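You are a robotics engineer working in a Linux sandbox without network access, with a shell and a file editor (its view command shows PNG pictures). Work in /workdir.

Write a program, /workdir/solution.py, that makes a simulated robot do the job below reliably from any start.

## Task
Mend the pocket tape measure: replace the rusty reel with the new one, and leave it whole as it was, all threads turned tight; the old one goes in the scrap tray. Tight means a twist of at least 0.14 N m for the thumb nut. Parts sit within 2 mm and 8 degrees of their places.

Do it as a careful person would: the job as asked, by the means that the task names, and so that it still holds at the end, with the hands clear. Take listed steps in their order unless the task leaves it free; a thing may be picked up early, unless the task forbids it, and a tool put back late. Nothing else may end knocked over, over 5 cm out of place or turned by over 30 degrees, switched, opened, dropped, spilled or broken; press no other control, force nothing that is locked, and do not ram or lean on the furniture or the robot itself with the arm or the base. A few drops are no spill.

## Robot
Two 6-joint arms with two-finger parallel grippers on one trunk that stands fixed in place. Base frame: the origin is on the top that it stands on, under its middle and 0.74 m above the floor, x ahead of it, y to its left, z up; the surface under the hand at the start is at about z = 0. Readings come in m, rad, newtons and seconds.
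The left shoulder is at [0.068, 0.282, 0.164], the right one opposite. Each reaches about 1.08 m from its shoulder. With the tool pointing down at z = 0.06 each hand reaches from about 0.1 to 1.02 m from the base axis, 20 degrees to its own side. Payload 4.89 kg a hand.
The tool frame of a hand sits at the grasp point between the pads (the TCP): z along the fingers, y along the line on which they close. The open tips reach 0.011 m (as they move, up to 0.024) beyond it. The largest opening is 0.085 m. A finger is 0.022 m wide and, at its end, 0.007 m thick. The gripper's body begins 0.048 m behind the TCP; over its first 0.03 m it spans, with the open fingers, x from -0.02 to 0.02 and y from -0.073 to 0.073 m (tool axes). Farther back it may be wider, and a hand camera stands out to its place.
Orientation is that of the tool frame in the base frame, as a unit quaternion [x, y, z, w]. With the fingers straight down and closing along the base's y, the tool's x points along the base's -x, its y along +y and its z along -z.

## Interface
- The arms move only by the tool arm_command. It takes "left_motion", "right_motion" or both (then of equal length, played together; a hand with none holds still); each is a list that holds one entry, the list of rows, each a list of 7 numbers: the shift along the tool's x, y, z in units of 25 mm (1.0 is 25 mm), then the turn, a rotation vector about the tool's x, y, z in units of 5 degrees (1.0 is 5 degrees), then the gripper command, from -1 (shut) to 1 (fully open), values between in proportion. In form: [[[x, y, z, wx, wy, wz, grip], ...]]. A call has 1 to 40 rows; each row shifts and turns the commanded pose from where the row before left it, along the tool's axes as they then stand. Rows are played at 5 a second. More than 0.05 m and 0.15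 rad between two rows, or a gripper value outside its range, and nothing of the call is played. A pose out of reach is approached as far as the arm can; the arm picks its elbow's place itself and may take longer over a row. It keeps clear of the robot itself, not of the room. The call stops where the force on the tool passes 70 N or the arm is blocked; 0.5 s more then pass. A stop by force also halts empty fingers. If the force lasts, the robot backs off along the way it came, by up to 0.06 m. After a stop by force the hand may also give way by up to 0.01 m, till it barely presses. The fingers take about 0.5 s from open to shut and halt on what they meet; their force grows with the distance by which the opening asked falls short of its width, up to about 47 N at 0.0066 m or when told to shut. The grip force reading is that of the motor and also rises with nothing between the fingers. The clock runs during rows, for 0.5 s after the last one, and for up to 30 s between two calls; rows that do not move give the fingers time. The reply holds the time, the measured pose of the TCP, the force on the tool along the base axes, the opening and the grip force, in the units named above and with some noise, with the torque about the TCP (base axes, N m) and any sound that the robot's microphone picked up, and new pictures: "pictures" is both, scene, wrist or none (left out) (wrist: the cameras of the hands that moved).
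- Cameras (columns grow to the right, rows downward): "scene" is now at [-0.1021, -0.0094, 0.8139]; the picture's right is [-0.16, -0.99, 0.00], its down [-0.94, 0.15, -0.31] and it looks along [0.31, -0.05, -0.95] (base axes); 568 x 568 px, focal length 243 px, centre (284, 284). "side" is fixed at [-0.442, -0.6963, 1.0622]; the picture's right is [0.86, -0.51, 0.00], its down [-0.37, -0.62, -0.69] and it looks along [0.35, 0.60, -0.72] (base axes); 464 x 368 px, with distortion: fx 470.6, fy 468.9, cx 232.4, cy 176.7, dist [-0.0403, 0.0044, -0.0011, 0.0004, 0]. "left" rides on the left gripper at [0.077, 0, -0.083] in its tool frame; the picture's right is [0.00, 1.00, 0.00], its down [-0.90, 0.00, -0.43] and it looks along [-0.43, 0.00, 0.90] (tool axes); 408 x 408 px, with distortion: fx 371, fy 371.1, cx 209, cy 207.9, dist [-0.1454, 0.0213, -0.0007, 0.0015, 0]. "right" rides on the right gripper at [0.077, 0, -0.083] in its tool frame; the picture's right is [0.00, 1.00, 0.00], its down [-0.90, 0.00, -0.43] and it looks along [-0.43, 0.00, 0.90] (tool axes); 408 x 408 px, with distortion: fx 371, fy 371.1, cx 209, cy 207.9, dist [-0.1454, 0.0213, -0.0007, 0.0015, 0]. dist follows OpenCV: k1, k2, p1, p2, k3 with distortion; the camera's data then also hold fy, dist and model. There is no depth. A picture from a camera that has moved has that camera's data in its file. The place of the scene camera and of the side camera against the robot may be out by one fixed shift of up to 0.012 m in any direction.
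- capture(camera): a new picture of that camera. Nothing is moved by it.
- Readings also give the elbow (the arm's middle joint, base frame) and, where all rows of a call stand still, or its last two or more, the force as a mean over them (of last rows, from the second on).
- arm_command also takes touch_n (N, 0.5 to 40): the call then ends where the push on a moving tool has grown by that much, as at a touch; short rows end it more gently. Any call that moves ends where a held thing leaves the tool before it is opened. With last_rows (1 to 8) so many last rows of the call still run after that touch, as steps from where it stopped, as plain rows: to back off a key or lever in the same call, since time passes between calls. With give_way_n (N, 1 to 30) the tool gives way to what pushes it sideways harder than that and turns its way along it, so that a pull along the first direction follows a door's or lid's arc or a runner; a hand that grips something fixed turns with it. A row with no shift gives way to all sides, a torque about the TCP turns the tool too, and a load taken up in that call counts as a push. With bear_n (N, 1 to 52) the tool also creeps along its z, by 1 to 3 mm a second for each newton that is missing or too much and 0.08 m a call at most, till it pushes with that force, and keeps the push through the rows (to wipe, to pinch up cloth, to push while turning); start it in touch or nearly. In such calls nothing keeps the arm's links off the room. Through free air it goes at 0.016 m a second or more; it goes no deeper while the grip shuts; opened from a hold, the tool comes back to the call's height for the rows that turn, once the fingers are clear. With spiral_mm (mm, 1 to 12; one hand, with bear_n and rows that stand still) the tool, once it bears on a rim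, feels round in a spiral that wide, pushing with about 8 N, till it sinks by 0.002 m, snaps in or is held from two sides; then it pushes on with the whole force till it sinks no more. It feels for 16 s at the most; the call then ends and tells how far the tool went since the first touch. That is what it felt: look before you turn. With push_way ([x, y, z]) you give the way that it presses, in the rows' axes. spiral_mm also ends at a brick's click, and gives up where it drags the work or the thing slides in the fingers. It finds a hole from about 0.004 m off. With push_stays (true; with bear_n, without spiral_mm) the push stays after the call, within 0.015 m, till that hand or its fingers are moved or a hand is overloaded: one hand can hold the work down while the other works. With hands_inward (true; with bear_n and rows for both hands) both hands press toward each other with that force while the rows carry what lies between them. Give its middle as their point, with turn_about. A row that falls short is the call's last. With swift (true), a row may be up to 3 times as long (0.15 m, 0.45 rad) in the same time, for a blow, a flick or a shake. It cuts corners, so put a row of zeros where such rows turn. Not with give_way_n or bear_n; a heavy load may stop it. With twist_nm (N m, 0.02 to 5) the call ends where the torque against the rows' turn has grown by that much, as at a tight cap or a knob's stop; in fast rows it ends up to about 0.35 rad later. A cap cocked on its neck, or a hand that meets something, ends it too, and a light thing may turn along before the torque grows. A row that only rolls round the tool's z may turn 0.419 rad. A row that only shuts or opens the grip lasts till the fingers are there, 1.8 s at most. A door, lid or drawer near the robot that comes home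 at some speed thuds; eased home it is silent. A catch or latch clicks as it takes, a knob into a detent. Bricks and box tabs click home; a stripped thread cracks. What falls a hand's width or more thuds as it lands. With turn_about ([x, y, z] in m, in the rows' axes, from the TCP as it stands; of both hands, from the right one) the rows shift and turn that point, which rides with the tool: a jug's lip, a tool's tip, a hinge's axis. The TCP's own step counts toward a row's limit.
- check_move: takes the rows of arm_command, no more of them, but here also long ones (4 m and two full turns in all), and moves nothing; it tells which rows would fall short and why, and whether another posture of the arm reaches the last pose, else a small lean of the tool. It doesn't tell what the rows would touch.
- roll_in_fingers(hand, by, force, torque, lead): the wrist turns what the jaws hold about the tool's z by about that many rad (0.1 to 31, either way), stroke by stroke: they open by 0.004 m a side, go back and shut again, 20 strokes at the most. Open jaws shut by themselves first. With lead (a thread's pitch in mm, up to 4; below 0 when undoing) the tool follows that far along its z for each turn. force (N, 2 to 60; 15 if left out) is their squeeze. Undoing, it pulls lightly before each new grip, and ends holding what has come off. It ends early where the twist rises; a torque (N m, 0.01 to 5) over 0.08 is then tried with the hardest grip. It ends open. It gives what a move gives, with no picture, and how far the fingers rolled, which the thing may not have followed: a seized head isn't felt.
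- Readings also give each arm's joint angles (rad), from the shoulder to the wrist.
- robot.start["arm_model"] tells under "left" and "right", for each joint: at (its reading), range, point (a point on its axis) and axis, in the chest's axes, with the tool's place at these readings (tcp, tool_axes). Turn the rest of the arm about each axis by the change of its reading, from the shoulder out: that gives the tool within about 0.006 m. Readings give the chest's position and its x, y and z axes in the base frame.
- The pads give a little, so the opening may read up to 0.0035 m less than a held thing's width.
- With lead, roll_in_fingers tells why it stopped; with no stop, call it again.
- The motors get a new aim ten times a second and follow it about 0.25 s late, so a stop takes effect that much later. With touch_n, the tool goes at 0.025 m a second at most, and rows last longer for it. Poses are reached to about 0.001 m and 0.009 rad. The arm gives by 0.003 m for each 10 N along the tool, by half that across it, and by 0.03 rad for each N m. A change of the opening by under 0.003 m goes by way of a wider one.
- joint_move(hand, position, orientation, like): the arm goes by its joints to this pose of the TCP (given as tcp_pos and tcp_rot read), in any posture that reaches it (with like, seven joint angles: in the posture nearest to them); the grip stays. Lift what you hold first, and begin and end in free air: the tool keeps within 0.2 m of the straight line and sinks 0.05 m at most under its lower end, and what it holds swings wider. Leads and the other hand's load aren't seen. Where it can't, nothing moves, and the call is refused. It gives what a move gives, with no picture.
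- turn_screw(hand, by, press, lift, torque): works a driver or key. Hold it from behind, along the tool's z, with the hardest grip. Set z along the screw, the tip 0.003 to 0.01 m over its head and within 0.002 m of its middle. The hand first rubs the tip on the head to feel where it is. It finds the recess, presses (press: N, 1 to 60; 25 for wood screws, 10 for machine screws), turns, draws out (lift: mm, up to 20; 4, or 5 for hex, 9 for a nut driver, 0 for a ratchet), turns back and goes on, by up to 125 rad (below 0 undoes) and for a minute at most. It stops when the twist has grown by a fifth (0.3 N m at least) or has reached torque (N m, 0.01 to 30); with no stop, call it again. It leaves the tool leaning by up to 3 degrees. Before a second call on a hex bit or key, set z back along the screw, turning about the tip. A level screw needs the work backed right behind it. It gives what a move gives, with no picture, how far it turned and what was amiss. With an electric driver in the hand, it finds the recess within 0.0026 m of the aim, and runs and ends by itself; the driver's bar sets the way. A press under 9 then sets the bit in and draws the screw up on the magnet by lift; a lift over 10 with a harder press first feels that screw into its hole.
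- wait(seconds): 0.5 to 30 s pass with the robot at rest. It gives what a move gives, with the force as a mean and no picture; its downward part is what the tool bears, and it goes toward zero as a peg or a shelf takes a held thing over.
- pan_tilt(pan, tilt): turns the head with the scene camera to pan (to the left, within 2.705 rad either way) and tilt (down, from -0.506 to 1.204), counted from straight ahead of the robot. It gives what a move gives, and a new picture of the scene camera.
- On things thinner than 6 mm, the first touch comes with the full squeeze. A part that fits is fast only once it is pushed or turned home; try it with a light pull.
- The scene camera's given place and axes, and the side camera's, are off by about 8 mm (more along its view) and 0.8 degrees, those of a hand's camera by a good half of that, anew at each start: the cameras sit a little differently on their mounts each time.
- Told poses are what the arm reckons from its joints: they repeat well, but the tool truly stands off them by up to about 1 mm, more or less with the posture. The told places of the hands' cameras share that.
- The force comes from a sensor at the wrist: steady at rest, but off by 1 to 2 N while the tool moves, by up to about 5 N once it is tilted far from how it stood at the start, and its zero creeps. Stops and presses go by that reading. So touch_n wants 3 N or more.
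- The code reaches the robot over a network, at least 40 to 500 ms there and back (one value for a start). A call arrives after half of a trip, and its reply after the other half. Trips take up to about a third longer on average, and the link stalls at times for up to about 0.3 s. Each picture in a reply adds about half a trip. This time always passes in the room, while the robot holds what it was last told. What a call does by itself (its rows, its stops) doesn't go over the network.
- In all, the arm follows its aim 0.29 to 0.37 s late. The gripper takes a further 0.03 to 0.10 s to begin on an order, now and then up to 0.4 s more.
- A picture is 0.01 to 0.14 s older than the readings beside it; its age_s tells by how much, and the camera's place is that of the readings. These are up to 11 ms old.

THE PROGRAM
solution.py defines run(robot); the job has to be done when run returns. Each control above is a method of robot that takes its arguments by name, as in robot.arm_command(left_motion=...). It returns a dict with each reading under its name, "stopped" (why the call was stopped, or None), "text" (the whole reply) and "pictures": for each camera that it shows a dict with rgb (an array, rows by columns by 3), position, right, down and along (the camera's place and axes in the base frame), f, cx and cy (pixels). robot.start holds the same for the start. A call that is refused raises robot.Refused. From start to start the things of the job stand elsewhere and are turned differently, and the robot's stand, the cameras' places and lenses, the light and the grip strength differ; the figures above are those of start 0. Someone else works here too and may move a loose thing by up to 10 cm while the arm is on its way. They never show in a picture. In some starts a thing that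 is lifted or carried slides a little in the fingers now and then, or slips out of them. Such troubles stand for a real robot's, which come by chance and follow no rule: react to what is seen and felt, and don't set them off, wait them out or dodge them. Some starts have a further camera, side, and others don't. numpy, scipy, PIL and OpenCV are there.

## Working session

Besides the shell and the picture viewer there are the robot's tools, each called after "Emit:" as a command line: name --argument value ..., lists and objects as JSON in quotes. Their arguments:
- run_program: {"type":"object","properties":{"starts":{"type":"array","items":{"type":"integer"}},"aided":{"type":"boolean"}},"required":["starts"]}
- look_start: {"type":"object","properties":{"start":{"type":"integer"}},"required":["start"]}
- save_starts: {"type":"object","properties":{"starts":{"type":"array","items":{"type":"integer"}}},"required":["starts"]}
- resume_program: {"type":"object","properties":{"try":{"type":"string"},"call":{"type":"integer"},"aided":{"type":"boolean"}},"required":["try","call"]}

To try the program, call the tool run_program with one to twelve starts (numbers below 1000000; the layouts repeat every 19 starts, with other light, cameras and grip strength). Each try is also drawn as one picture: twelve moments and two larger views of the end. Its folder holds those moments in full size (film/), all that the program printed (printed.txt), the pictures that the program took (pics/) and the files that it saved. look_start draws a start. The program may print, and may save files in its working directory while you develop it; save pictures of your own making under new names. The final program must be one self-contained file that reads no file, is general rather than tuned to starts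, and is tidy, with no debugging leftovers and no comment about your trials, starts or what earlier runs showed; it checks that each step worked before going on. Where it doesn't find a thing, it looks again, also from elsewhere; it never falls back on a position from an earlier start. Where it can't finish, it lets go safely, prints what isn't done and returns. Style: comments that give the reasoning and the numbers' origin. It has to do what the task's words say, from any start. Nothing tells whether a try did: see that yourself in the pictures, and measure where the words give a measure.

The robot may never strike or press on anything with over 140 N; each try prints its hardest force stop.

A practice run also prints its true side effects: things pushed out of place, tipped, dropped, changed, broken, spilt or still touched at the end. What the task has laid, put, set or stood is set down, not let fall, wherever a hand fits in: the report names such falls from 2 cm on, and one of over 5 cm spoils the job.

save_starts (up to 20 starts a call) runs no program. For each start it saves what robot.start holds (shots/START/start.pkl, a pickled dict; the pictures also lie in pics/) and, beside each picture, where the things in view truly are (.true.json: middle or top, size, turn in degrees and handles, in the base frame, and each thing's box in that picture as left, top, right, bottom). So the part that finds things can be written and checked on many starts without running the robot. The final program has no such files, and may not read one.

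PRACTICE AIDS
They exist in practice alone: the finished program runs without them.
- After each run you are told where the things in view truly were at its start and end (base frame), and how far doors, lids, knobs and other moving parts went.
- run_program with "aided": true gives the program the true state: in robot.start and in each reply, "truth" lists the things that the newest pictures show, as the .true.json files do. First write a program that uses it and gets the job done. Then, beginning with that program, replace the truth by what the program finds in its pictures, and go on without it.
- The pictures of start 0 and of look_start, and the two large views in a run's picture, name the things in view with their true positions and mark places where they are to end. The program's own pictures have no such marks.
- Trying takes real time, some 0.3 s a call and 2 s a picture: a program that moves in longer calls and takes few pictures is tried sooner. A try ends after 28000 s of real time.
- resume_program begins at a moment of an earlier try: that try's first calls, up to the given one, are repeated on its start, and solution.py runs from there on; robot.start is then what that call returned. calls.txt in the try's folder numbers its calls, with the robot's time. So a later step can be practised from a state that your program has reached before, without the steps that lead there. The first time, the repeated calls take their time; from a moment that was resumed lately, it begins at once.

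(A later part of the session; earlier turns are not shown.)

```bash
cd /workdir; diff -r src dev/src_036 && echo same; ./build.sh; awk 'length>120' solution.py; wc solution.py; cat src/a_head.py src/b_arm.py
```

```text
same
  2079  13240 106227 solution.py
"""Replace the rusty reel of a pocket tape measure.

The thumb nut and the cover come off, the rusty reel goes into the scrap tray, the new one goes over the post,
and cover and nut go back on. One hand does the work; the other only pins the case when the nut is tight.

Nothing runs from a fixed list. Each step looks at the case and does what its state calls for, so a part that
slips, slides or is moved by someone is simply found again and taken again. All places are measured with the
hand cameras, by laying the edges of a part's model on those in the picture.

Lengths are in m, angles in rad and forces in N, in the base frame unless said otherwise.
"""
from contextlib import contextmanager
from dataclasses import dataclass
from itertools import product

import cv2
import numpy as np
from scipy.ndimage import map_coordinates
from scipy.optimize import least_squares
from scipy.spatial.transform import Rotation

UP = np.array([0.0, 0.0, 1.0])
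rad = np.radians


class Trouble(Exception):
    """A step did not work. The caller may try it again or give up."""


@contextmanager
def going_on():
    """For an attempt that has another behind it: a trouble is told, and ends only this one."""
    try:
        yield
    except Trouble as trouble:
        print("Trouble:", trouble)


def wrap(angle):
    return (angle + np.pi) % (2 * np.pi) - np.pi


def distance(a, b):
    """Along the table, or in a picture."""
    return float(np.linalg.norm(np.subtract(a[:2], b[:2])))


def unit(angle):
    return np.stack([np.cos(angle), np.sin(angle), np.zeros_like(angle)], -1)


def spin(angle):
    return Rotation.from_rotvec(angle * UP).as_matrix()


def pose(xy, z, yaw, lean=0.0, bank=0.0):
    """A state of a hand: its TCP, and fingers down with the camera's side (tool x) toward yaw.

    lean tips the hand to the camera's side, bank to that of a finger (tool y). The yaw is not wrapped,
    so that it also tells on which side of its range the last joint stands.
    """
    return np.array([xy[0], xy[1], z, yaw, lean, bank], float)


def tool_axes(states):
    return Rotation.from_euler("ZYX", states[..., 3:] + [0, 0, np.pi]).as_matrix()


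def yaw_near(axes, near):
    return near + wrap(np.arctan2(axes[1, 0], axes[0, 0]) - near)


def raised(states, by):
    return states + [0, 0, by, 0, 0, 0]


# --------------------------------------------------------------------------------------
# The arms.
# --------------------------------------------------------------------------------------

# Link lengths and offsets, read from robot.start["arm_model"].
SHOULDER_Z, UPPER_ARM, FOREARM = 0.164, 0.425, 0.392
UPPER_OFFSET, WRIST_OFFSET, WRIST_1, WRIST_2, WRIST_TO_TCP = 0.138, 0.134, 0.127, 0.1, 0.242
PAN_LIMIT, ROLL_LIMIT, ELBOW_LIMITS = 2.32, 2.92, (0.3, 2.8)     # a little inside the joints' ranges
NEAREST_WRIST = 0.22                            # nearer to its base the first joint has to race
FULL_OPENING, FINGER_WIDTH, FINGER_THICKNESS = 0.085, 0.022, 0.007
GIVE = 0.0003                                   # m for each N along the tool

# The camera mast as capsules (end, end, radius with a margin), measured in the scene pictures:
# the leaning pole, the round foot and the two long edges of the plate between them.
MAST = [((0, 0, 0.11), (-0.12, 0, 0.8), 0.026), ((0, 0, 0), (0, 0, 0.02), 0.056),
        ((0.058, 0.013, 0.1), (-0.1, 0.013, 0.1), 0.014),
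        ((0.058, -0.013, 0.1), (-0.1, -0.013, 0.1), 0.014)]
# check_move refuses poses that bring links closer than about these distances, or into this capsule.
OWN_MARGIN, OTHER_MARGIN = 0.031, 0.023
BEHIND_MAST = ((-0.047, 0, 0.28), (-0.155, 0, 0.8), 0.048)
# The leaflet leans back from its foot: half its width, half its depth and its height.
LEAFLET = np.array([0.21, 0.0965, 0.265])
LEAFLET_MARGIN = 0.02
TRAVEL_Z = 0.34                                 # fingertips pass over the leaflet
FAR_X = 0.42                                    # a wrist stays well short of the wall
HOVER_Z = 0.075                                 # fingertips pass over everything else


def tip_reach(width):
    """How far the fingertips stand out beyond the TCP: they advance on an arc as they shut."""
    return 0.0247 - 0.0137 * (width / FULL_OPENING) ** 2.4


def segment_distance(points, a, b):
    along = b - a
    t = ((points - a) * along).sum(-1) / ((along * along).sum(-1) + 1e-12)
    return np.linalg.norm(points - a - np.clip(t, 0, 1)[..., None] * along, axis=-1)


def leaflet_distance(points, pose):
    """Distance from the wedge that the leaflet fills. Its y axis points away from its face."""
    x, y, z = np.moveaxis((points - [pose[0], pose[1], 0]) @ spin(pose[2]), -1, 0)
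    half_width, half_depth, height = LEAFLET
    slope = np.arctan2(height, 2 * half_depth - 0.01)
    face = z * np.cos(slope) - (y + half_depth) * np.sin(slope)
    return np.max([face, abs(x) - half_width, y - half_depth, z - height], 0)


class Hand:
    """One arm: where it is, what it may touch, and how it gets somewhere."""

    def __init__(self, robot, name, readings):
        self.robot, self.name, self.readings = robot, name, readings
        self.side = 1 if name == "left" else -1
        self.base = np.array(robot.start["arm_model"][name]["point"][0][:2])
        self.other = None
        self.fixtures = MAST + [BEHIND_MAST]
        self.leaflet = None
        self.camera_fix = np.zeros(6)   # how the camera truly sits on its mount
        self.calibration = 0.0          # what that knowledge is worth
        self.load = 0.0                 # radius of what is carried
        self.opening = self.width       # the opening last asked for
        self.gripped = 0.0              # the opening that the last grip came to
        self.aim, self.aim_axes, self.aim_yaw = self.position, self.axes, self.yaw

    # ---- readings
    def reading(self, key):
        return np.array(self.readings[f"{self.name}_{key}"], float)

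    @property
    def position(self):
        return self.reading("tcp_pos")

    @property
    def axes(self):
        return Rotation.from_quat(self.reading("tcp_rot")).as_matrix()

    @property
    def width(self):
        return float(self.reading("width"))

    @property
    def push(self):
        return self.reading("wrist_force")[2]

    @property
    def yaw(self):
        joints = self.reading("joint angles")
        return yaw_near(self.axes, np.pi + self.side * (joints[6] - joints[0]))

    @property
    def state(self):
        """The commanded state."""
        x, y, z = self.aim_axes[2]
        return pose(self.aim, self.aim[2], yaw_near(self.aim_axes, self.aim_yaw), -np.arcsin(x), np.arctan2(-y, -z))

    def at_height(self, z):
        return pose(self.aim, z, *self.state[3:])

    # ---- geometry
    def pan(self, wrist_xy):
        reach = np.asarray(wrist_xy)[..., :2] - self.base
        sideways = np.arcsin(np.minimum(WRIST_OFFSET / np.linalg.norm(reach, axis=-1), 1))
        return np.arctan2(reach[..., 1], reach[..., 0]) + self.side * sideways

    def yaws(self, xy, step=rad(5)):
        """All yaws that the last joint allows above xy."""
        return self.pan(xy) + np.pi + np.arange(-ROLL_LIMIT + 0.03, ROLL_LIMIT, step)

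    def in_range(self, yaws, wrist_xy):
        """These yaws, shifted by whole turns to where the last joint is nearest to its middle."""
        middle = self.pan(wrist_xy) + np.pi
        return middle + wrap(yaws - middle)

    def links(self, states, width):
        """The arm as capsules (end, end, radius) in the elbow-up posture, and its room within joint limits."""
        tcp, axes = states[:, :3], tool_axes(states)
        wrist3 = tcp - WRIST_TO_TCP * axes[..., 2]
        pan = self.pan(wrist3)
        out = unit(pan)
        inward = self.side * np.cross(out, UP)
        fifth_axis = self.side * np.cross(inward, axes[..., 2])
        wrist2 = wrist3 - WRIST_2 * fifth_axis / np.linalg.norm(fifth_axis, axis=1)[:, None]
        upright_roll = states[:, 3] - np.pi - pan
        roll = np.arctan2(-(fifth_axis * axes[..., 1]).sum(1), -(fifth_axis * axes[..., 0]).sum(1))
        roll = upright_roll + wrap(roll - upright_roll)
        wrist1 = wrist2 - WRIST_1 * inward
        shoulder = np.r_[self.base, SHOULDER_Z] + 0 * tcp
        ahead, above = ((wrist1 - shoulder) * out).sum(1), wrist1[:, 2] - SHOULDER_Z
        cosine = (ahead ** 2 + above ** 2 - UPPER_ARM ** 2 - FOREARM ** 2) / (2 * UPPER_ARM * FOREARM)
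        bend = np.arccos(np.clip(cosine, -1, 1))
        lift = np.arctan2(ahead, above) - np.arctan2(FOREARM * np.sin(bend), UPPER_ARM + FOREARM * np.cos(bend))
        elbow = shoulder + UPPER_ARM * (np.sin(lift)[:, None] * out + np.cos(lift)[:, None] * UP)

        def tool(*point):
            return tcp + axes @ np.array(point)

        pad, knuckle = width / 2 + 0.005, 0.037 + width / 7
        capsules = [
            (shoulder - SHOULDER_Z * UP, shoulder - 0.12 * UP, 0.076),
            (shoulder - 0.1 * UP, shoulder + 0.02 * UP, 0.06),
            (shoulder + 0.04 * inward, shoulder + 0.158 * inward, 0.06),
            (shoulder + UPPER_OFFSET * inward, elbow + UPPER_OFFSET * inward, 0.052),
            (elbow + 0.02 * inward, elbow + 0.15 * inward, 0.057),
            (elbow, wrist1, 0.04),
            (wrist1 - 0.02 * inward, wrist2, 0.042),
            (1.2 * wrist2 - 0.2 * wrist3, wrist3, 0.042),
            (tool(0, 0, -0.262), tool(0, 0, -0.115), 0.04),
            (tool(0, -0.03, -0.095), tool(0, 0.03, -0.095), 0.028),
            (tool(0, -knuckle, -0.064), tool(0, knuckle, -0.064), 0.022),
            (tool(0.04, 0, -0.12), tool(0.082, 0, -0.095), 0.022),
            (tool(0, pad, 0.01), tool(0, knuckle, -0.055), 0.013),
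            (tool(0, -pad, 0.01), tool(0, -knuckle, -0.055), 0.013)]
        if self.load:
            capsules.append((tool(0, 0, 0.024), tool(0, 0, 0.024), self.load))
        # Joint limits count as 0.2 m for each radian.
        angles = [PAN_LIMIT - abs(pan), ROLL_LIMIT - abs(roll), bend - ELBOW_LIMITS[0], ELBOW_LIMITS[1] - bend]
        radius = np.linalg.norm(wrist3[:, :2] - self.base, axis=1)
        return capsules, np.minimum(0.2 * np.min(angles, 0), radius - NEAREST_WRIST)

    def clearance(self, states, width=None, other_states=None, meeting=False):
        """Room to spare (m, margins deducted) at each state; below zero it must not be used.

        Where the hands are meeting on purpose, the other gripper does not count.
        """
        states = np.atleast_2d(states)
        capsules, joint_room = self.links(states, self.width if width is None else width)
        centres, radii = [], []
        for a, b, r in capsules[2:]:
            count = int(np.linalg.norm(b[0] - a[0]) / max(0.9 * r, 0.015)) + 2
            centres.append(a[:, None] + np.linspace(0, 1, count)[:, None] * (b - a)[:, None])
            radii.append(np.full(count, r))
        first_wrist = sum(map(len, radii[:4]))
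        centres, radii = np.concatenate(centres, 1), np.concatenate(radii)

        other, _ = self.other.links(np.atleast_2d(self.other.state if other_states is None else other_states),
                                    FULL_OPENING)
        other = [(a[:, None], b[:, None], r + OTHER_MARGIN) for a, b, r in (other[:8] if meeting else other)]
        room = [(segment_distance(centres, np.array(a), np.array(b)) - radii - r).min(1)
                for a, b, r in self.fixtures + other]
        for a, b, r in capsules[:4]:
            gap = segment_distance(centres[:, first_wrist:], a[:, None], b[:, None]) - radii[first_wrist:]
            room.append(gap.min(1) - r - OWN_MARGIN)
        if self.leaflet is not None:
            room.append((leaflet_distance(centres, self.leaflet) - radii).min(1) - LEAFLET_MARGIN)
        # Toward the other arm the robot's own check takes the gripper's body for a wide ball.
        body = (states[:, :3] - 0.1 * tool_axes(states)[..., 2])[:, None]
        room += [segment_distance(body, a, b)[:, 0] - r - 0.071 for a, b, r in other[:5]]
        return np.min(room + [joint_room], 0)

    def column_clearance(self, states, width):
        """For each state, the least clearance on the way down to it, with the other arm parked."""
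        states = np.atleast_2d(states)
        columns = np.concatenate([raised(states, above) for above in (0, 0.022, 0.045)])
        return self.clearance(columns, width, self.other.park_state()).reshape(3, -1).min(0)

    # ---- planning
    def plan(self, goal, floor, spare):
        """Waypoints to goal with that much room to spare and above floor (two random trees, then shortcuts)."""
        start, scale = self.state, np.array([1, 1, 1, 0.1, 0.25, 0.25])
        width = max(self.width, self.opening)
        # An end that is a little too close to something must still be left or reached.
        need = min(spare, *self.clearance([start, goal], width)) - 0.001

        def free(a, b):
            count = int(np.linalg.norm((b - a) * scale) / 0.012) + 2
            return self.clearance(np.linspace(a, b, count), width).min() >= need

        if free(start, goal):
            return [goal]
        random = np.random.default_rng(0)
        trees = [[[start]], [[goal]]]           # each node is kept as its path from the root
        for turn in range(1500):
            spread = 0.05 + turn / 1000
            low, high = np.minimum(start, goal), np.maximum(start, goal)
            sample = random.uniform(low - spread / scale, high + spread / scale)
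            # The room is only known to be empty over the table, short of the wall.
            sample[0] = np.clip(sample[0], min(low[0], -0.1), max(high[0], FAR_X))
            sample[1] = np.clip(sample[1], -0.95, 0.95)
            # A load stays as low as it can, in case it slips.
            sample[2] = np.clip(sample[2], floor, max(high[2], floor + turn / (4000 if self.load else 1000)))
            sample[4:] = np.clip(sample[4:], low[4:], high[4:])
            joined = []
            for tree in trees:
                path = min(tree, key=lambda p: np.linalg.norm((p[-1] - sample) * scale))
                if self.clearance(sample, width)[0] >= need and free(path[-1], sample):
                    tree.append(path + [sample])
                    joined.append(path)
            if len(joined) == 2:
                path = joined[0] + [sample] + joined[1][::-1]
                short, at = [], 0
                while at < len(path) - 1:
                    at = next(k for k in range(len(path) - 1, at, -1) if k == at + 1 or free(path[at], path[k]))
                    short.append(path[at])
                return short
        raise Trouble(f"no clear way for the {self.name} hand")

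    # ---- moving
    def row(self, shift=(0, 0, 0), turn=(0, 0, 0)):
        """One row for a shift in the base frame and a turn about the tool's axes; the aim follows it."""
        row = np.r_[self.aim_axes.T @ np.array(shift, float) / 0.025, np.degrees(turn) / 5,
                    np.clip(2 * self.opening / FULL_OPENING - 1, -1, 1)]
        self.aim = self.aim + shift
        self.aim_axes = self.aim_axes @ Rotation.from_rotvec(turn).as_matrix()
        self.aim_yaw = yaw_near(self.aim_axes, self.aim_yaw)
        return row.tolist()

    def line(self, goal, step=0.045):
        """Rows straight to a state, within the limits of 0.05 m and 0.15 rad a row."""
        change = np.asarray(goal, float) - self.state
        count = int(max(np.linalg.norm(change[:3]) / step, np.linalg.norm(change[3:]) / 0.135)) + 1
        rows = []
        for state in np.linspace(self.state, goal, count + 1)[1:]:
            turn = Rotation.from_matrix(self.aim_axes.T @ tool_axes(state)).as_rotvec()
            rows.append(self.row(state[:3] - self.aim, turn))
        return rows

    def roll(self, angle, step=0.41):
        """Rows that turn the upright hand about the vertical (counter-clockwise from above)."""
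        count = int(abs(angle) / step) + 1
        return [self.row(turn=(0, 0, -angle / count)) for _ in range(count)]

    def wiggle(self, radius):
        """Rows that spiral out to radius and back in, swinging 1 degree for each mm out of step with that."""
        count = np.arange(37.0)
        swell = radius * np.sin(np.pi * count / count[-1])
        shifts, turns = swell[:, None] * unit(count), rad(1000 * swell) * np.sin(0.62 * count)
        return [self.row(shift, (0, 0, turn)) for shift, turn in zip(np.diff(shifts, axis=0), np.diff(turns))]

    def still(self, count=1):
        return [self.row() for _ in range(count)]

    def run(self, rows, **options):
        """Play rows, 40 to a call, and keep the aim true. Returns why it stopped, or None."""
        stopped = None
        try:
            for first in range(0, len(rows), 40):
                reply = self.robot.arm_command(**{self.name + "_motion": [rows[first:first + 40]]}, **options)
                self.readings.update(reply)
                stopped = reply["stopped"] or ("out of reach" if "out of reach" in reply["text"] else None)
                if stopped:
                    break
        except self.robot.Refused as refusal:
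            stopped = f"refused: {refusal}"
        # A press or a touch from above only changes how deep the aim lies; any other stop leaves it where the hand is.
        touched = stopped and "on the row's line" in stopped and distance(self.aim, self.position) < 0.003
        if stopped and not touched:
            self.trust_readings(1)
        elif stopped or "bear_n" in options:
            self.aim = np.r_[self.aim[:2], self.position[2] - GIVE * max(self.push, 0)]
        self.aim_yaw = self.yaw
        return stopped

    def trust_readings(self, part):
        """In free air the true aim is near the measured pose; this keeps small errors from adding up."""
        self.aim = self.aim + part * (self.position - self.aim)
        turn = Rotation.from_matrix(self.aim_axes.T @ self.axes).as_rotvec()
        self.aim_axes = self.aim_axes @ Rotation.from_rotvec(part * turn).as_matrix()

    def travel(self, goal, floor=HOVER_Z):
        """Go to a state by a clear way that stays above floor, rising to it first.

        A hand that was stopped had less room than was thought, so it then asks for more.
        """
        floor = min(floor, goal[2])
        for spare in (0, 0.01, 0.025):
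            rows = self.line(self.at_height(floor), 0.02) if self.state[2] < floor - 0.002 else []
            for waypoint in self.plan(goal, floor, spare):
                rows += self.line(waypoint, 0.025 if self.load else 0.045)
            stopped = self.run(rows + self.still())
            arrived = not stopped and np.linalg.norm(self.position - goal[:3]) < 0.004
            self.trust_readings(0.5 if arrived else 1)
            if self.load and not self.holding:
                raise Trouble(f"the {self.name} hand lost its load at {np.round(self.position[:2], 3)}")
            if arrived:
                return
        raise Trouble(f"the {self.name} hand did not arrive ({stopped})")

    def rise(self, z, step=0.02):
        if self.state[2] < z:
            self.run(self.line(self.at_height(z), step))

    def feel_down(self, slow_from, lowest, force=3.0):
        """Sink until something is touched, and say whether it was.

        A stop takes 0.3 s, so from slow_from on the hand creeps, which keeps the push under 10 N.
        """
        for z, step, limit in ((slow_from, 0.005, force + 2), (lowest, 0.0012, force)):
            if self.state[2] > z + 0.0005:
                if self.run(self.line(self.at_height(z), step) + self.still(), touch_n=limit):
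                    return True
        return self.push > force

    def twist_at_rest(self, readings=1):
        """The torque about the vertical. Straight after a move it still holds what the friction lets go of."""
        twists = []
        for _ in range(readings):
            self.readings.update(self.robot.wait(seconds=0.5))
            twists.append(self.reading("moment")[2])
        return float(np.mean(twists))

    def unload(self):
        """Take back what the arm has given, so that it does not spring down as the fingers open."""
        if self.push > 2:
            self.run(self.line(self.at_height(self.position[2]), 0.004))

    def fingers(self, opening):
        """A lone row for the grip lasts until the fingers are there."""
        self.opening = opening
        self.run(self.still())
        self.gripped = self.width

    @property
    def holding(self):
        return self.opening == 0 and self.width > max(0.002, 0.5 * self.gripped)

    def park_state(self):
        """Swung out and back with the upper arm upright, which frees all the table between the arms."""
        pan = self.side * rad(130)
        xy = self.base + (0.43 * unit(pan) + WRIST_OFFSET * self.side * np.cross(unit(pan), UP))[:2]
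        return pose(xy, 0.5, pan + np.pi)

    def to_gate(self):
        """To the state over the work from which the arm swings out, high above anything on the table."""
        xy = (0.28, self.side * 0.18)
        self.travel(pose(xy, TRAVEL_Z + 0.02, self.pan(xy) + np.pi),
                    TRAVEL_Z if self.state[2] > TRAVEL_Z - 0.01 else HOVER_Z)

    def park(self):
        if self.state[2] < TRAVEL_Z - 0.01:
            self.to_gate()
        self.travel(self.park_state(), TRAVEL_Z)


def make_hands(robot):
    """Both hands, which share one set of readings and keep clear of each other and of the fixed cameras."""
    readings = dict(robot.start)
    left, right = Hand(robot, "left", readings), Hand(robot, "right", readings)
    left.other, right.other = right, left
    for name, picture in robot.start["pictures"].items():
        if name not in ("left", "right"):
            for hand in (left, right):
                hand.fixtures.append((picture["position"], picture["position"], 0.07))
    return left, right
```

```bash
cd /workdir; sed -n 1,560p src/d_job.py
```

```text
# --------------------------------------------------------------------------------------
# Handling the parts.
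# --------------------------------------------------------------------------------------

@dataclass(eq=False)
class Grip:
    """How a part is held from above."""
    height: float       # of the TCP over the part's foot
    width: float        # what the opening then reads
    opening: float      # to pass over it
    turns: np.ndarray   # tool yaws against the part's that suit, the best first
    radius: float       # of the part with all that stands out
    lean: float = 0.0   # of the hand against the part's axis
    tipped: tuple = ()  # lean and bank at which a part that lies the wrong way up is put down, so that it topples


ANY_TURN = rad(np.arange(0.0, 360, 15))
# The fingertips stay 4 mm over the nut's foot.
NUT_GRIP = Grip(0.0285, 0.0192, 0.034, ANY_TURN, 0.012)
# Pairs of facets face each other at these yaws.
COVER_GRIP = Grip(0.024, 0.0575, 0.074, rad([-50, -30, 130, 150, -10, 170, -70, 110, -90, 90]), 0.043)
# The fingertips stay over the case's lip, and these yaws keep them off the tail.
REEL_GRIP = Grip(0.0338, 0.0445, 0.062, rad([-50, -35, -65, -20, -85, 130, 145, 115, 160, 95, -5, 175]), 0.048)
BY_NUT = Grip(NUT_SEAT + NUT_GRIP.height, 0.0192, 0.034, ANY_TURN, 0.048)
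BY_POST = Grip(0.052, 0.005, 0.025, ANY_TURN, 0.048)
# The nut topples off its side from 30 degrees on and off its face from 60, a reel from 22 and 68. Over the
# table the hand can lean 48 degrees away from its camera and about 30 toward it.
TOPPLE = (rad(-48), 0.0)
LYING_NUT_GRIP = Grip(0.030, 0.0192, 0.034, rad([0, 180, 90, 270]), 0.04, 0.0, TOPPLE)
UPTURNED_NUT_GRIP = Grip(0.0285, 0.0192, 0.034, ANY_TURN, 0.04, rad(28), TOPPLE)
# These yaws bring the tail to the top.
UPTURNED_REEL_GRIP = Grip(0.031, 0.0445, 0.062, rad([50, 35, 65, 20, 85]), 0.048, rad(35), TOPPLE)
# By the upper 12 mm of its faces, which stand over the post. It falls past a finger that opens this wide.
STANDING_GRIP = Grip(0.0574, REEL_HEIGHT, 0.07, rad([0, 180]), 0.048, 0.0, (0.0, rad(-35)))
# The ways in which a fallen part may show, and the grip for each.
TUMBLED_NUT = {FALLEN_NUT: NUT_GRIP, NUT_ON_SIDE: LYING_NUT_GRIP}
TUMBLED_RUSTY = {RUSTY_REEL: REEL_GRIP, RUSTY_ON_EDGE: STANDING_GRIP}
TUMBLED_NEW = {NEW_REEL: REEL_GRIP, UPTURNED_REEL: UPTURNED_REEL_GRIP, NEW_ON_EDGE: STANDING_GRIP}

LEANS = rad([0, 15, -15, 28, -28])      # a hand that takes and puts with the same lean leaves the part flat
LOOK_OPENING = 0.074        # the fingers are out of the camera's way
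CAMERA_OUT, CAMERA_UP = 0.077, 0.083
CARRY = 0.04                # a carried part's foot: just over the post, so a slip is a short fall
STAND_BACK = 0.05           # from this far behind its goal the camera sees past what is carried
# Where the right hand surveys from, as (x, y, yaw); the left hand mirrors it.
SURVEY = [(0.2, -0.2, -90), (0.22, 0.08, -90), (0.22, 0.2, 0), (0.22, -0.12, 0)]


class Part:
    """A loose thing and what is known of it."""

    def __init__(self, name, look, grip=None, tumbled=None):
        self.name, self.looks, self.grip, self.tumbled = name, [look], grip, tumbled
        self.look = look        # how it last showed
        self.place = None       # where it was last seen or put
        self.apart = False      # it lies by itself, not on the case
        self.blocked = []       # tool yaws at which the fingers did not get down to it
        self.facing = None      # where its top looks, if it was laid on its side

    def shunned(self, yaws):
        """1 for a yaw that brings the fingers down where they were blocked, 0 for one square to that."""
        return sum(np.cos(yaws - yaw) ** 4 for yaw in self.blocked)


def longest_run(yaws, clear):
    runs = [run for run in np.split(np.arange(len(yaws)), np.flatnonzero(np.diff(clear.astype(int))) + 1)
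            if clear[run[0]]]
    return yaws[max(runs, key=len)] if runs else yaws[:0]


def way_length(a, b):
    """From one side of the mast to the other a hand only gets round its front."""
    front = (0.12, 0)
    crossing = a[1] * b[1] < 0 and min(a[0], b[0]) < front[0]
    return distance(a, front) + distance(front, b) if crossing else distance(a, b)


def backed_off(state):
    """Drawn back along the fingers, until they are clear of the part."""
    return np.r_[state[:3] - 0.045 * tool_axes(state)[:, 2], state[3:]]


def stand_back(state, foot=0.0):
    """Where a load waits before it goes to this state, at which its foot is at that height."""
    return pose(state[:3] - STAND_BACK * unit(state[3]), state[2] - foot + CARRY, *state[3:])


class Bench:
    """The table with its loose things, and one hand at a time that looks at them and moves them."""

    def __init__(self, robot):
        self.hands = make_hands(robot)
        self.hand = self.hands[1]
        self.case = Part("tape measure", CLOSED_CASE, BY_NUT)
        self.nut = Part("thumb nut", NUT, NUT_GRIP, TUMBLED_NUT)
        self.cover = Part("cover", COVER, COVER_GRIP)
        self.rusty = Part("rusty reel", RUSTY_REEL, REEL_GRIP, TUMBLED_RUSTY)
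        self.new = Part("new reel", NEW_REEL, REEL_GRIP, TUMBLED_NEW)
        self.tray = Part("scrap tray", SCRAP_TRAY)
        self.case.apart = self.new.apart = True
        self.table = ground((0.15, 0), 0.4, 0.005)
        self.bare = None        # where the table was seen bare
        self.views = []         # the last ones from close by
        self.held = None
        self.held_at = None     # its place against the TCP, in axes that turn with the hand's yaw
        self.held_pixel = None  # where the hand's camera shows its top
        self.taken_at = None    # the hand's state as it took it
        self.slant = (0.0, 0.0)     # the lean and bank at which what is held is to be put down
        self.fallen = None      # a part that may not lie flat

    def use(self, hand):
        if hand is not self.hand:
            self.hand.park()
            self.hand = hand
            hand.to_gate()

    def others(self, part):
        return [other for other in (self.case, self.nut, self.cover, self.rusty, self.new)
                if other not in (part, self.fallen) and other.apart and other.place is not None]

    # ---- looking
    def looks(self, part):
        return part is self.fallen and part.tumbled or part.looks

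    def hide_leaflet(self, view):
        if self.hand.leaflet is not None and view.tcp[2] > 0.1:
            view.hide(leaflet_corners(self.hand.leaflet))
        return view

    def survey(self):
        """Views of all the table from high up; they also tell where the leaflet stands and what is bare."""
        hand, views = self.hand, []
        hand.opening = FULL_OPENING
        if hand.state[2] < TRAVEL_Z - 0.01:
            hand.to_gate()
        for x, y, yaw in SURVEY:
            xy = (x, -hand.side * y)
            yaws = hand.yaws(xy, rad(1))
            hand.travel(pose(xy, TRAVEL_Z, yaws[abs(wrap(yaws + hand.side * rad(yaw))).argmin()]), TRAVEL_Z)
            views.append(View(hand))
        if hand.leaflet is None:
            hand.leaflet = hand.other.leaflet = find_leaflet(views)
        views = [self.hide_leaflet(view) for view in views]
        self.bare = np.max([view.sample("bare", self.table) for view in views], 0)
        return views

    def viewpoints(self, xy, lowest, radius):
        """The lowest states from which the camera sees past the mast within radius of xy, at one height and slant."""
        hand, along = self.hand, np.linspace(0, 0.75, 12)[:, None]
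        for z in [z for z in (HOVER_Z, 0.11, 0.15, 0.21, 0.27, TRAVEL_Z) if z >= lowest]:
            best = []
            for slant in rad([28, 15, 38]):
                ahead = CAMERA_OUT - (z + CAMERA_UP - 0.015) * np.tan(slant)
                states = np.array([pose(xy[:2] - ahead * unit(yaw)[:2], z, yaw) for yaw in hand.yaws(xy, rad(10))])
                eyes = states[:, :3] + CAMERA_OUT * unit(states[:, 3]) + CAMERA_UP * UP
                sight = eyes + along[..., None] * ([*xy[:2], 0.015] - eyes)
                free = np.min([segment_distance(sight, np.array(a), np.array(b)) - r - along * radius
                               for a, b, r in MAST], (0, 1))
                states = states[(hand.clearance(states, LOOK_OPENING) > 0.004) & (free > 0.006)]
                best = states if len(states) > len(best) + 6 or not len(best) else best
            if len(best) >= 4:
                return best
        raise Trouble(f"the {hand.name} hand has no view of {np.round(xy[:2], 2)}")

    def look_from(self, state):
        self.hand.opening = LOOK_OPENING
        self.hand.travel(state)
        return self.hide_leaflet(View(self.hand))

    def look(self, xy, lowest=HOVER_Z, turn=0.0, radius=0.02):
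        """A view of xy, from about the present yaw or from one that differs by turn."""
        states = self.viewpoints(xy, lowest, radius)
        return self.look_from(states[abs(abs(states[:, 3] - self.hand.state[3]) - turn).argmin()])

    def walk_round(self, states):
        """Four views spread over these viewpoints, from the nearer end on."""
        states = states[np.linspace(0.1 * len(states), 0.9 * len(states) - 1, 4).astype(int)]
        first, last = abs(states[[0, -1], 3] - self.hand.state[3])
        return [self.look_from(state) for state in (states if first < last else states[::-1])]

    def rough(self, views, part, centre, half, wrong=()):
        """(score, look, place) for each way in which the part may show, the likeliest first."""
        taken = [other.place for other in self.others(part)] + list(wrong) if part.grip else []
        witnesses = min(len(views), 2)
        found = [(look, *detect(views, look, 0.0, centre, half, taken, witnesses)) for look in self.looks(part)]
        return sorted(((score, look, place) for look, place, score in found if score > 0.2), key=lambda f: -f[0])

    def calibrate(self, view, part, look, place):
        """Walk the camera round a part to learn how the camera sits, if that promises to tell much more
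        than is known: a large part and a wide arc tell most. Says whether it did."""
        hand, states = self.hand, self.viewpoints(place, HOVER_Z, part.grip.radius)
        worth = look.radius * min(np.ptp(states[:, 3]), rad(200))
        if worth < 1.25 * hand.calibration:
            return False
        views = [view, *self.walk_round(states)]
        # A view from higher up tells the camera's slant, and from off to a side its turn about the fingers.
        high = min(self.viewpoints(place, states[0, 2] + 0.06, part.grip.radius),
                   key=lambda state: abs(abs(state[3] - hand.state[3]) - rad(60)))
        aside = np.array([pose(high[:3] + by * unit(high[3] + np.pi / 2), *high[2:]) for by in (0.05, -0.05, 0)])
        views.append(self.look_from(aside[np.argmax(hand.clearance(aside, LOOK_OPENING) > 0.004)]))
        found = [detect([view], look, place[Z], place, 0.03) for view in views]
        if (np.median([score for _, score in found]) > 0.3
                and calibrate(views, look, np.median([place for place, _ in found], 0))):
            hand.calibration = worth
        return True

    def close_look(self, part, turn):
        """Measure the part near where it is thought to be, following it if it lies off to a side."""
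        walked = False
        for _ in range(4):
            view = self.look(part.place, HOVER_Z, turn, part.grip.radius)
            found = self.rough([view], part, part.place, 0.14)
            if not found:
                return False
            for _, look, place in found:
                place[Z] = 0.0 if part is self.case else floor_under([view], look, place)
            if not walked and distance(found[0][2], part.place) < 0.03 and self.calibrate(view, part, *found[0][1:]):
                if not self.hand.calibration:
                    return False
                walked, turn = True, 0.0
                continue
            fits = [(*measure([view], look, detect([view], look, place[Z], place, 0.02)[0]), look, score)
                    for score, look, place in found]
            place, agree, look, score = max(fits, key=lambda f: f[1] + 0.3 * f[3])
            if agree < 0.4:
                place = found[0][2]
            moved = distance(place, part.place)
            if agree < 0.4 and moved < 0.025:
                return False
            part.place, turn = place, 0.0
            if moved < 0.025:
                part.look, self.views = look, [view]
                return True
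        return False

    def look_round(self, part):
        """Measure a part that may lie askew or on top of another, following it if it lies off to a side."""
        def alike(look):
            """A reel's hub is like the nut and its rim like the label; the case shows the parts that are in it."""
            return [other.place for other in self.others(part) if part is self.case
                    or part is self.nut and other.grip is REEL_GRIP or look is NEW_ON_EDGE and other is self.cover]

        # Views from several sides only agree once it is known how the camera sits.
        for other in self.others(part):
            if not self.hand.calibration and distance(other.place, part.place) > 0.06:
                if self.room(self.hand, other.place):
                    self.close_look(other, 0.0)
        for _ in range(2):
            self.views = self.walk_round(self.viewpoints(part.place, 0.11, part.grip.radius))
            place, sure, look = max([(*find_askew(self.views, look, part.place, alike(look)), look)
                                     for look in self.looks(part)], key=lambda f: f[1])
            if sure < 0.53:
                return False
            moved, part.place, part.look = distance(place, part.place), place, look
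            if moved < 0.04:
                return True
        return False

    def locate(self, part):
        """Find a part exactly. Where it is not where it was, search ever wider, with both hands."""
        last, wrong, views, turn = part.place, [], [], 0.0
        for search in ("close", "close", "near", "near", "survey", "again", "other hand", "again"):
            found = [(1, None, last)] if search == "close" and last is not None else []
            with going_on():
                if search == "other hand":
                    wrong = []
                    self.use(self.hand.other)
                if search in ("survey", "other hand"):
                    views = self.survey()
                if views:
                    found = self.rough(views, part, (0.12, 0), 0.42, wrong)
                elif search == "near" and last is not None:
                    found = self.rough([self.look(last, 0.21, rad(100))], part, last, 0.19, wrong)
                if found:
                    part.place = found[0][2]
                    if self.look_round(part) if part is self.fallen else self.close_look(part, turn):
                        return
            turn = rad(70)
< truncated lines 279-292 >
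...lace, 0.19)
                else:
                    found = self.rough(self.survey(), self.tray, (0.12, 0), 0.42)
            if found:
                settled = self.tray.place is not None and distance(found[0][2], self.tray.place) < 0.03
                self.tray.place = found[0][2]
                if settled or search != "near":
                    return
        raise Trouble("the scrap tray was not found")

    # ---- choosing
    def room(self, hand, xy):
        """The share of all yaws at which the hand can work at xy and look at it past a load."""
        states = np.array([pose(xy, COVER_GRIP.height, yaw) for yaw in hand.yaws(xy, rad(20))])
        behind = hand.clearance([stand_back(state) for state in states], 0.06, hand.other.park_state())
        return float(((hand.column_clearance(states, LOOK_OPENING) > 0.002) & (behind > 0.002)).mean())

    def suits(self, part, spot):
        return True

    def free_spot(self, part, near, hands):
        """A bare spot, clear of the other parts, that is close to near and roomy for all these hands, or None."""
        # Up to 15 mm of a tray's shiny side mirror the wood.
        radius = max(part.grip.radius, 0.025) + 0.015
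        free = cv2.filter2D(self.bare, -1, ring_kernel(0, radius, 0.005), borderType=cv2.BORDER_CONSTANT) > 0.99
        spots = self.table[::3, ::3][free[::3, ::3]]
        for other in self.others(part) + [self.tray] * (self.tray.place is not None):
            apart = radius + (other.grip.radius + 0.008 if other.grip else 0.082)
            spots = spots[np.linalg.norm(spots[:, :2] - other.place[:2], axis=1) > apart]
        best = (-np.inf, None)
        for spot in sorted(spots, key=lambda spot: way_length(spot, near)):
            cost = 2 * way_length(spot, near)
            if 0.85 - cost <= best[0]:
                break
            room = min(self.room(hand, spot) for hand in hands)
            # A cramped spot is only better than none.
            merit = min(room, 0.85) - cost - 2 * (room <= 0.2)
            if room > 0 and merit > best[0] and self.suits(part, spot):
                best = (merit, spot)
        return best[1]

    def grip_states(self, hand, grip, place, turns, lean, bank=0.0):
        """The states that hold a part at place, and the clearance of each."""
        yaws = hand.in_range(turns, place)
        reach = tip_reach(grip.width)
        # A leaning hand keeps its fingertips where they were, and a little higher for their lower corner.
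        tip = place[:3] + (grip.height - reach + 0.005 * abs(np.sin(lean))) * UP
        states = np.array([pose(tip, tip[2], yaw, lean, bank) for yaw in yaws])
        states[:, :3] -= reach * tool_axes(states)[..., 2]
        return states, hand.column_clearance(states, grip.opening)

    def put_states(self, hand, grip, goal, turns, lean, bank=0.0):
        """The same for a goal from which the hand first stands back to look."""
        states, room = self.grip_states(hand, grip, goal, turns, lean, bank)
        behind = [stand_back(state, goal[Z]) for state in states]
        return states, np.minimum(room, hand.clearance(behind, grip.width, hand.other.park_state()))

    def way(self, hand, part, goal, lean=0.0):
        """The best pair of states to take a part and to put it at goal (x, y, z and perhaps yaw), or None."""
        if goal is None:
            return None
        grip, free_yaw = part.grip, len(goal) == 3
        takes, take_room = self.grip_states(hand, grip, part.place, part.place[YAW] + grip.turns, lean)
        # The case goes back to where it lay, however tight that is.
        states = self.grip_states if part is self.case else self.put_states
        puts, put_room = states(hand, grip, goal, ANY_TURN if free_yaw else goal[YAW] + grip.turns, lean)
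        # What blocked the fingers may be the mast or the leaflet, nearer than was thought.
        take_room -= 0.003 * len(part.blocked)
        room = np.minimum(take_room[:, None], put_room)
        if not free_yaw:
            room[~np.eye(len(room), dtype=bool)] = -1
        rank = 0 if grip.turns is ANY_TURN else np.arange(len(takes))[:, None]
        turning = abs(takes[:, 3:4] - puts[:, 3]) + abs(takes[:, 3:4] - hand.state[3])
        merit = np.minimum(room, 0.015) - 0.001 * rank - 0.0004 * turning - 0.03 * part.shunned(takes[:, 3:4])
        merit = np.where(room > 0, merit, -np.inf)
        take, put = np.unravel_index(merit.argmax(), merit.shape)
        return (takes[take], puts[put]) if room[take, put] > 0 else None

    # ---- taking and putting
    def held_place(self):
        """Where the held part is, by the measured pose."""
        yaw = self.hand.yaw
        return np.r_[self.hand.position + spin(yaw) @ self.held_at[:3], yaw + self.held_at[YAW], 0, 0]

    def note_held(self, place):
        yaw = self.hand.yaw
        self.held_at = np.r_[spin(-yaw) @ (place[:3] - self.hand.position), wrap(place[YAW] - yaw)]

    def take(self, part, state):
        """Close the fingers on a part, and see how it sits in them while its height is still known."""
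        hand, grip = self.hand, part.grip
        hand.opening = grip.opening
        hand.travel(pose(state, max(state[2] + 0.02, HOVER_Z), *state[3:]))
        stopped = hand.run(hand.line(state, 0.004) + hand.still(), touch_n=5)
        if stopped or np.linalg.norm(hand.position - state[:3]) > 0.003:
            part.blocked.append(state[3])
            raise Trouble(f"the fingers did not get down to the {part.name}")
        hand.fingers(0)
        if abs(hand.width - grip.width) > 0.004:
            raise Trouble(f"the grip on the {part.name} failed")
        view = View(hand)
        place, agree = fit([view], part.look, part.place, (X, Y, YAW), (12, 6, 3, 2))
        place = place if agree > 0.3 else part.place
        self.held, self.taken_at, self.slant, hand.load, part.blocked = part, state, state[4:], grip.radius, []
        self.held_pixel = view.project(to_base(part.look.top * UP, place))
        self.note_held(place)
        if part.place[Z] == 0:
            self.bare[np.linalg.norm(self.table - part.place[:3], axis=-1) < part.look.radius + 0.01] = 1

    def lift(self, foot=CARRY):
        """Straight up and slowly, as the part may have to slide off the post."""
        hand, low = self.hand, self.hand.state[2]
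        hand.rise(foot - self.held_at[Z], 0.006)
        if not hand.holding:
            if hand.width > 0.002:      # a rim that was caught along with the part goes back down
                hand.feel_down(low, low)
            raise Trouble(f"the {self.held.name} slipped out")

    def state_for(self, goal, put):
        """The state near put that brings the held part, as it sits in the fingers, to goal."""
        yaw = put[3] if len(goal) == 3 else put[3] + wrap(goal[YAW] - self.held_at[YAW] - put[3])
        return np.r_[goal[:3] - spin(yaw) @ self.held_at[:3], yaw, put[4:]]

    def carry(self, state):
        """To above this state, with the load at its carrying height."""
        height = CARRY - self.held_at[Z]
        self.hand.travel(pose(state, height, *state[3:]), height)

    def view_past_load(self, state):
        """Look at the goal from behind it, and check that the load still sits as it was taken."""
        part = self.held
        self.carry(stand_back(state))
        view = View(self.hand)
        place, agree = fit([view], part.look, self.held_place(), (X, Y, YAW), (10, 6, 3, 2))
        # The camera rides with the load, whatever play the joints have. 2 pixels are about 0.7 mm there.
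        firm = agree > 0.25 and distance(view.project(to_base(part.look.top * UP, place)), self.held_pixel) < 2
        if firm:
            self.note_held(place)
        outline = circle(part.grip.width / 2 + 0.002, 16)[0]
        if part is self.cover:
            outline = np.c_[SHELL, np.zeros(len(SHELL))]
        elif part.grip is REEL_GRIP:    # with the hook at the end of its tail
            outline = np.r_[outline, [[0.039, -0.02, 0], [0.039, -0.031, 0]]]
        view.hide(to_base(at_heights(1.04 * outline, -0.002, part.look.top + 0.001), place))
        return view, firm

    def let_go(self):
        hand, part = self.hand, self.held
        hand.unload()
        part.place = self.held_place()
        hand.fingers(part.grip.opening)
        self.held, hand.load = None, 0.0
        hand.rise(HOVER_Z)

    def set_down(self, state):
        """Lower the load until it rests, so that it does not fall; a part that slid rests sooner."""
        hand = self.hand
        self.carry(state)
        touched = hand.feel_down(state[2] + 0.006, state[2] - 0.005)
        if not hand.holding:
            raise Trouble(f"the {self.held.name} slipped out")
        if not touched or hand.position[2] > state[2] + 0.012:
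            raise Trouble(f"the {self.held.name} did not come to rest where it should")
        self.let_go()

    def lay_aside(self, near, hands=None):
        """Put the load on a free spot, after a look that it is still free.

        A hand that finds none puts it back where it took it, and leaves it to the other.
        """
        hand, part = self.hand, self.held
        for _ in range(6):
            spot = self.free_spot(part, near, hands or [hand])
            if spot is None:
                break
            puts, room = self.put_states(hand, part.grip, spot, ANY_TURN, *self.slant)
            if room.max() > 0:
                merit = np.minimum(room, 0.01) - 0.001 * abs(puts[:, 3] - hand.state[3]) - (room <= 0)
                state = self.state_for(spot, puts[merit.argmax()])
                view, _ = self.view_past_load(state)
                if share([view], "bare", disc(spot, 0, part.grip.radius + 0.005)) > 0.85:
                    part.apart = True
                    return self.set_down(state)
            self.bare[np.linalg.norm(self.table - spot, axis=-1) < 0.01] = 0
        self.set_down(self.taken_at)
        self.use(hand.other)
        raise Trouble(f"no free spot for the {part.name}")

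    def pick_up(self, part, goal, leans, refresh):
        """Take a part with whichever hand can put it at goal(hand), with the least of these leans.

        Returns the state for putting it there, or None if there is no way.
        """
        for lean, hand in product(leans, (self.hand, self.hand.other)):
            way = self.way(hand, part, goal(hand), lean)
            if way and hand is not self.hand:
                self.use(hand)
                refresh(part)
                way = self.way(self.hand, part, goal(self.hand), lean)
            if way:
                self.take(part, way[0])
                self.lift()
                return way[1]
        return None

    def move_aside(self, part, near, refresh, hands=None):
        """Move a part to a free spot, one that suits these hands or else the one that takes it."""
        if self.pick_up(part, lambda hand: self.free_spot(part, near, hands or [hand]), LEANS, refresh) is None:
            raise Trouble(f"neither hand can take the {part.name}")
        self.lay_aside(near, hands)

    def fetch(self, part, goal, leans, refresh):
        """Take a part so that it can be put at goal, handing it on by the table if need be."""
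        for handed_on in (False, True):
            refresh(part)
            put = self.pick_up(part, lambda _: goal, leans, refresh)
            if put is not None:
                return put
            if not handed_on:
                self.move_aside(part, self.case.place, refresh, self.hands)
                refresh = self.locate
        raise Trouble(f"the {part.name} cannot be brought where it belongs")

    # ---- after a fall
    def seen_free(self, points):
        """The share of these points through which some view shows the bare table."""
        return np.max([view.sample("bare", points) for view in self.views], 0).mean()

    def askew_way(self, part):
        """The best state to take a part with the hand as askew as it is, or as there is room for, or None."""
        hand, grip, place, best = self.hand, part.grip, part.place, (-np.inf, None)
        reach, outer = tip_reach(grip.width), grip.opening / 2 + FINGER_THICKNESS
        path = np.array([[x, y, reach] for x in np.linspace(-0.5, 0.5, 8) * FINGER_WIDTH
                         for y in np.linspace(grip.width / 2 + 0.004, outer, 5)])
        for follow, upright, aside in product((1, 0.6, 0.3, 0), hand.in_range(place[YAW] + grip.turns, place),
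                                              (0, -0.004, 0.004)):
            axes = tilt_of(follow * place).as_matrix() @ tool_axes(pose((0, 0), 0, upright, grip.lean))
            yaw, lean, bank = wrap(Rotation.from_matrix(axes).as_euler("ZYX") - [upright, 0, np.pi])
            tip = to_base((grip.height - reach) * UP, place) + aside * unit(upright)
            corner = tip[2] - abs(axes[2, :2]) @ [FINGER_WIDTH / 2, outer]
            state = raised(np.r_[tip - reach * axes[:, 2], upright + yaw, lean, bank], max(0.002 - corner, 0))
            room = hand.clearance([state, backed_off(state)], grip.opening, hand.other.park_state()).min()
            free = sum(ramp(self.seen_free(state[:3] + path * [1, side, 1] @ axes.T), 0.85, 1) for side in (1, -1))
            amiss = np.linalg.norm(place[TILT_X:]) * (1 - follow) + 0.5 * abs(bank) + 15 * abs(aside)
            if part.look is NUT_ON_SIDE:    # held by its faces it can only be moved, not toppled
                amiss += 0.2 * abs(np.sin(upright - place[YAW]))
                amiss += part.facing is not None and np.cos(upright - part.facing) < 0.7
            merit = 20 * min(room, 0.01) + 0.3 * free - amiss - part.shunned(state[3])
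            if room > 0 and lean < rad(37) and merit > best[0]:     # leaning more, the camera meets things
                best = (merit, state)
        return best[1]

    def pick_out(self, part, state):
        """Take a part out of an awkward place and lay it on the free table: flat, or a quarter turn on."""
        hand, grip, turn = self.hand, part.grip, wrap(state[3] - part.place[YAW])
        by_faces = part.look is NUT_ON_SIDE and abs(np.sin(turn)) > 0.7
        hand.opening = grip.opening
        hand.travel(backed_off(state), 0.1)
        part.blocked.append(state[3])       # until it has worked
        hand.run(hand.line(state, 0.003) + hand.still(), touch_n=5)
        if np.linalg.norm(hand.position - state[:3]) > 0.004:
            hand.run(hand.line(backed_off(state), 0.02))
            raise Trouble(f"the fingers did not get down to the {part.name}")
        hand.fingers(0)
        # A tray's rim that is caught along with the part adds 2.5 mm.
        if not -0.004 < hand.width - (NUT_HEIGHT if by_faces else grip.width) < 0.001 + 0.03 * grip.width:
            raise Trouble(f"the grip on the {part.name} failed")
        facing = part.place[YAW] - np.pi / 2 if part.facing is None else part.facing
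        self.held, self.taken_at, hand.load, part.facing = part, state, grip.radius, None
```

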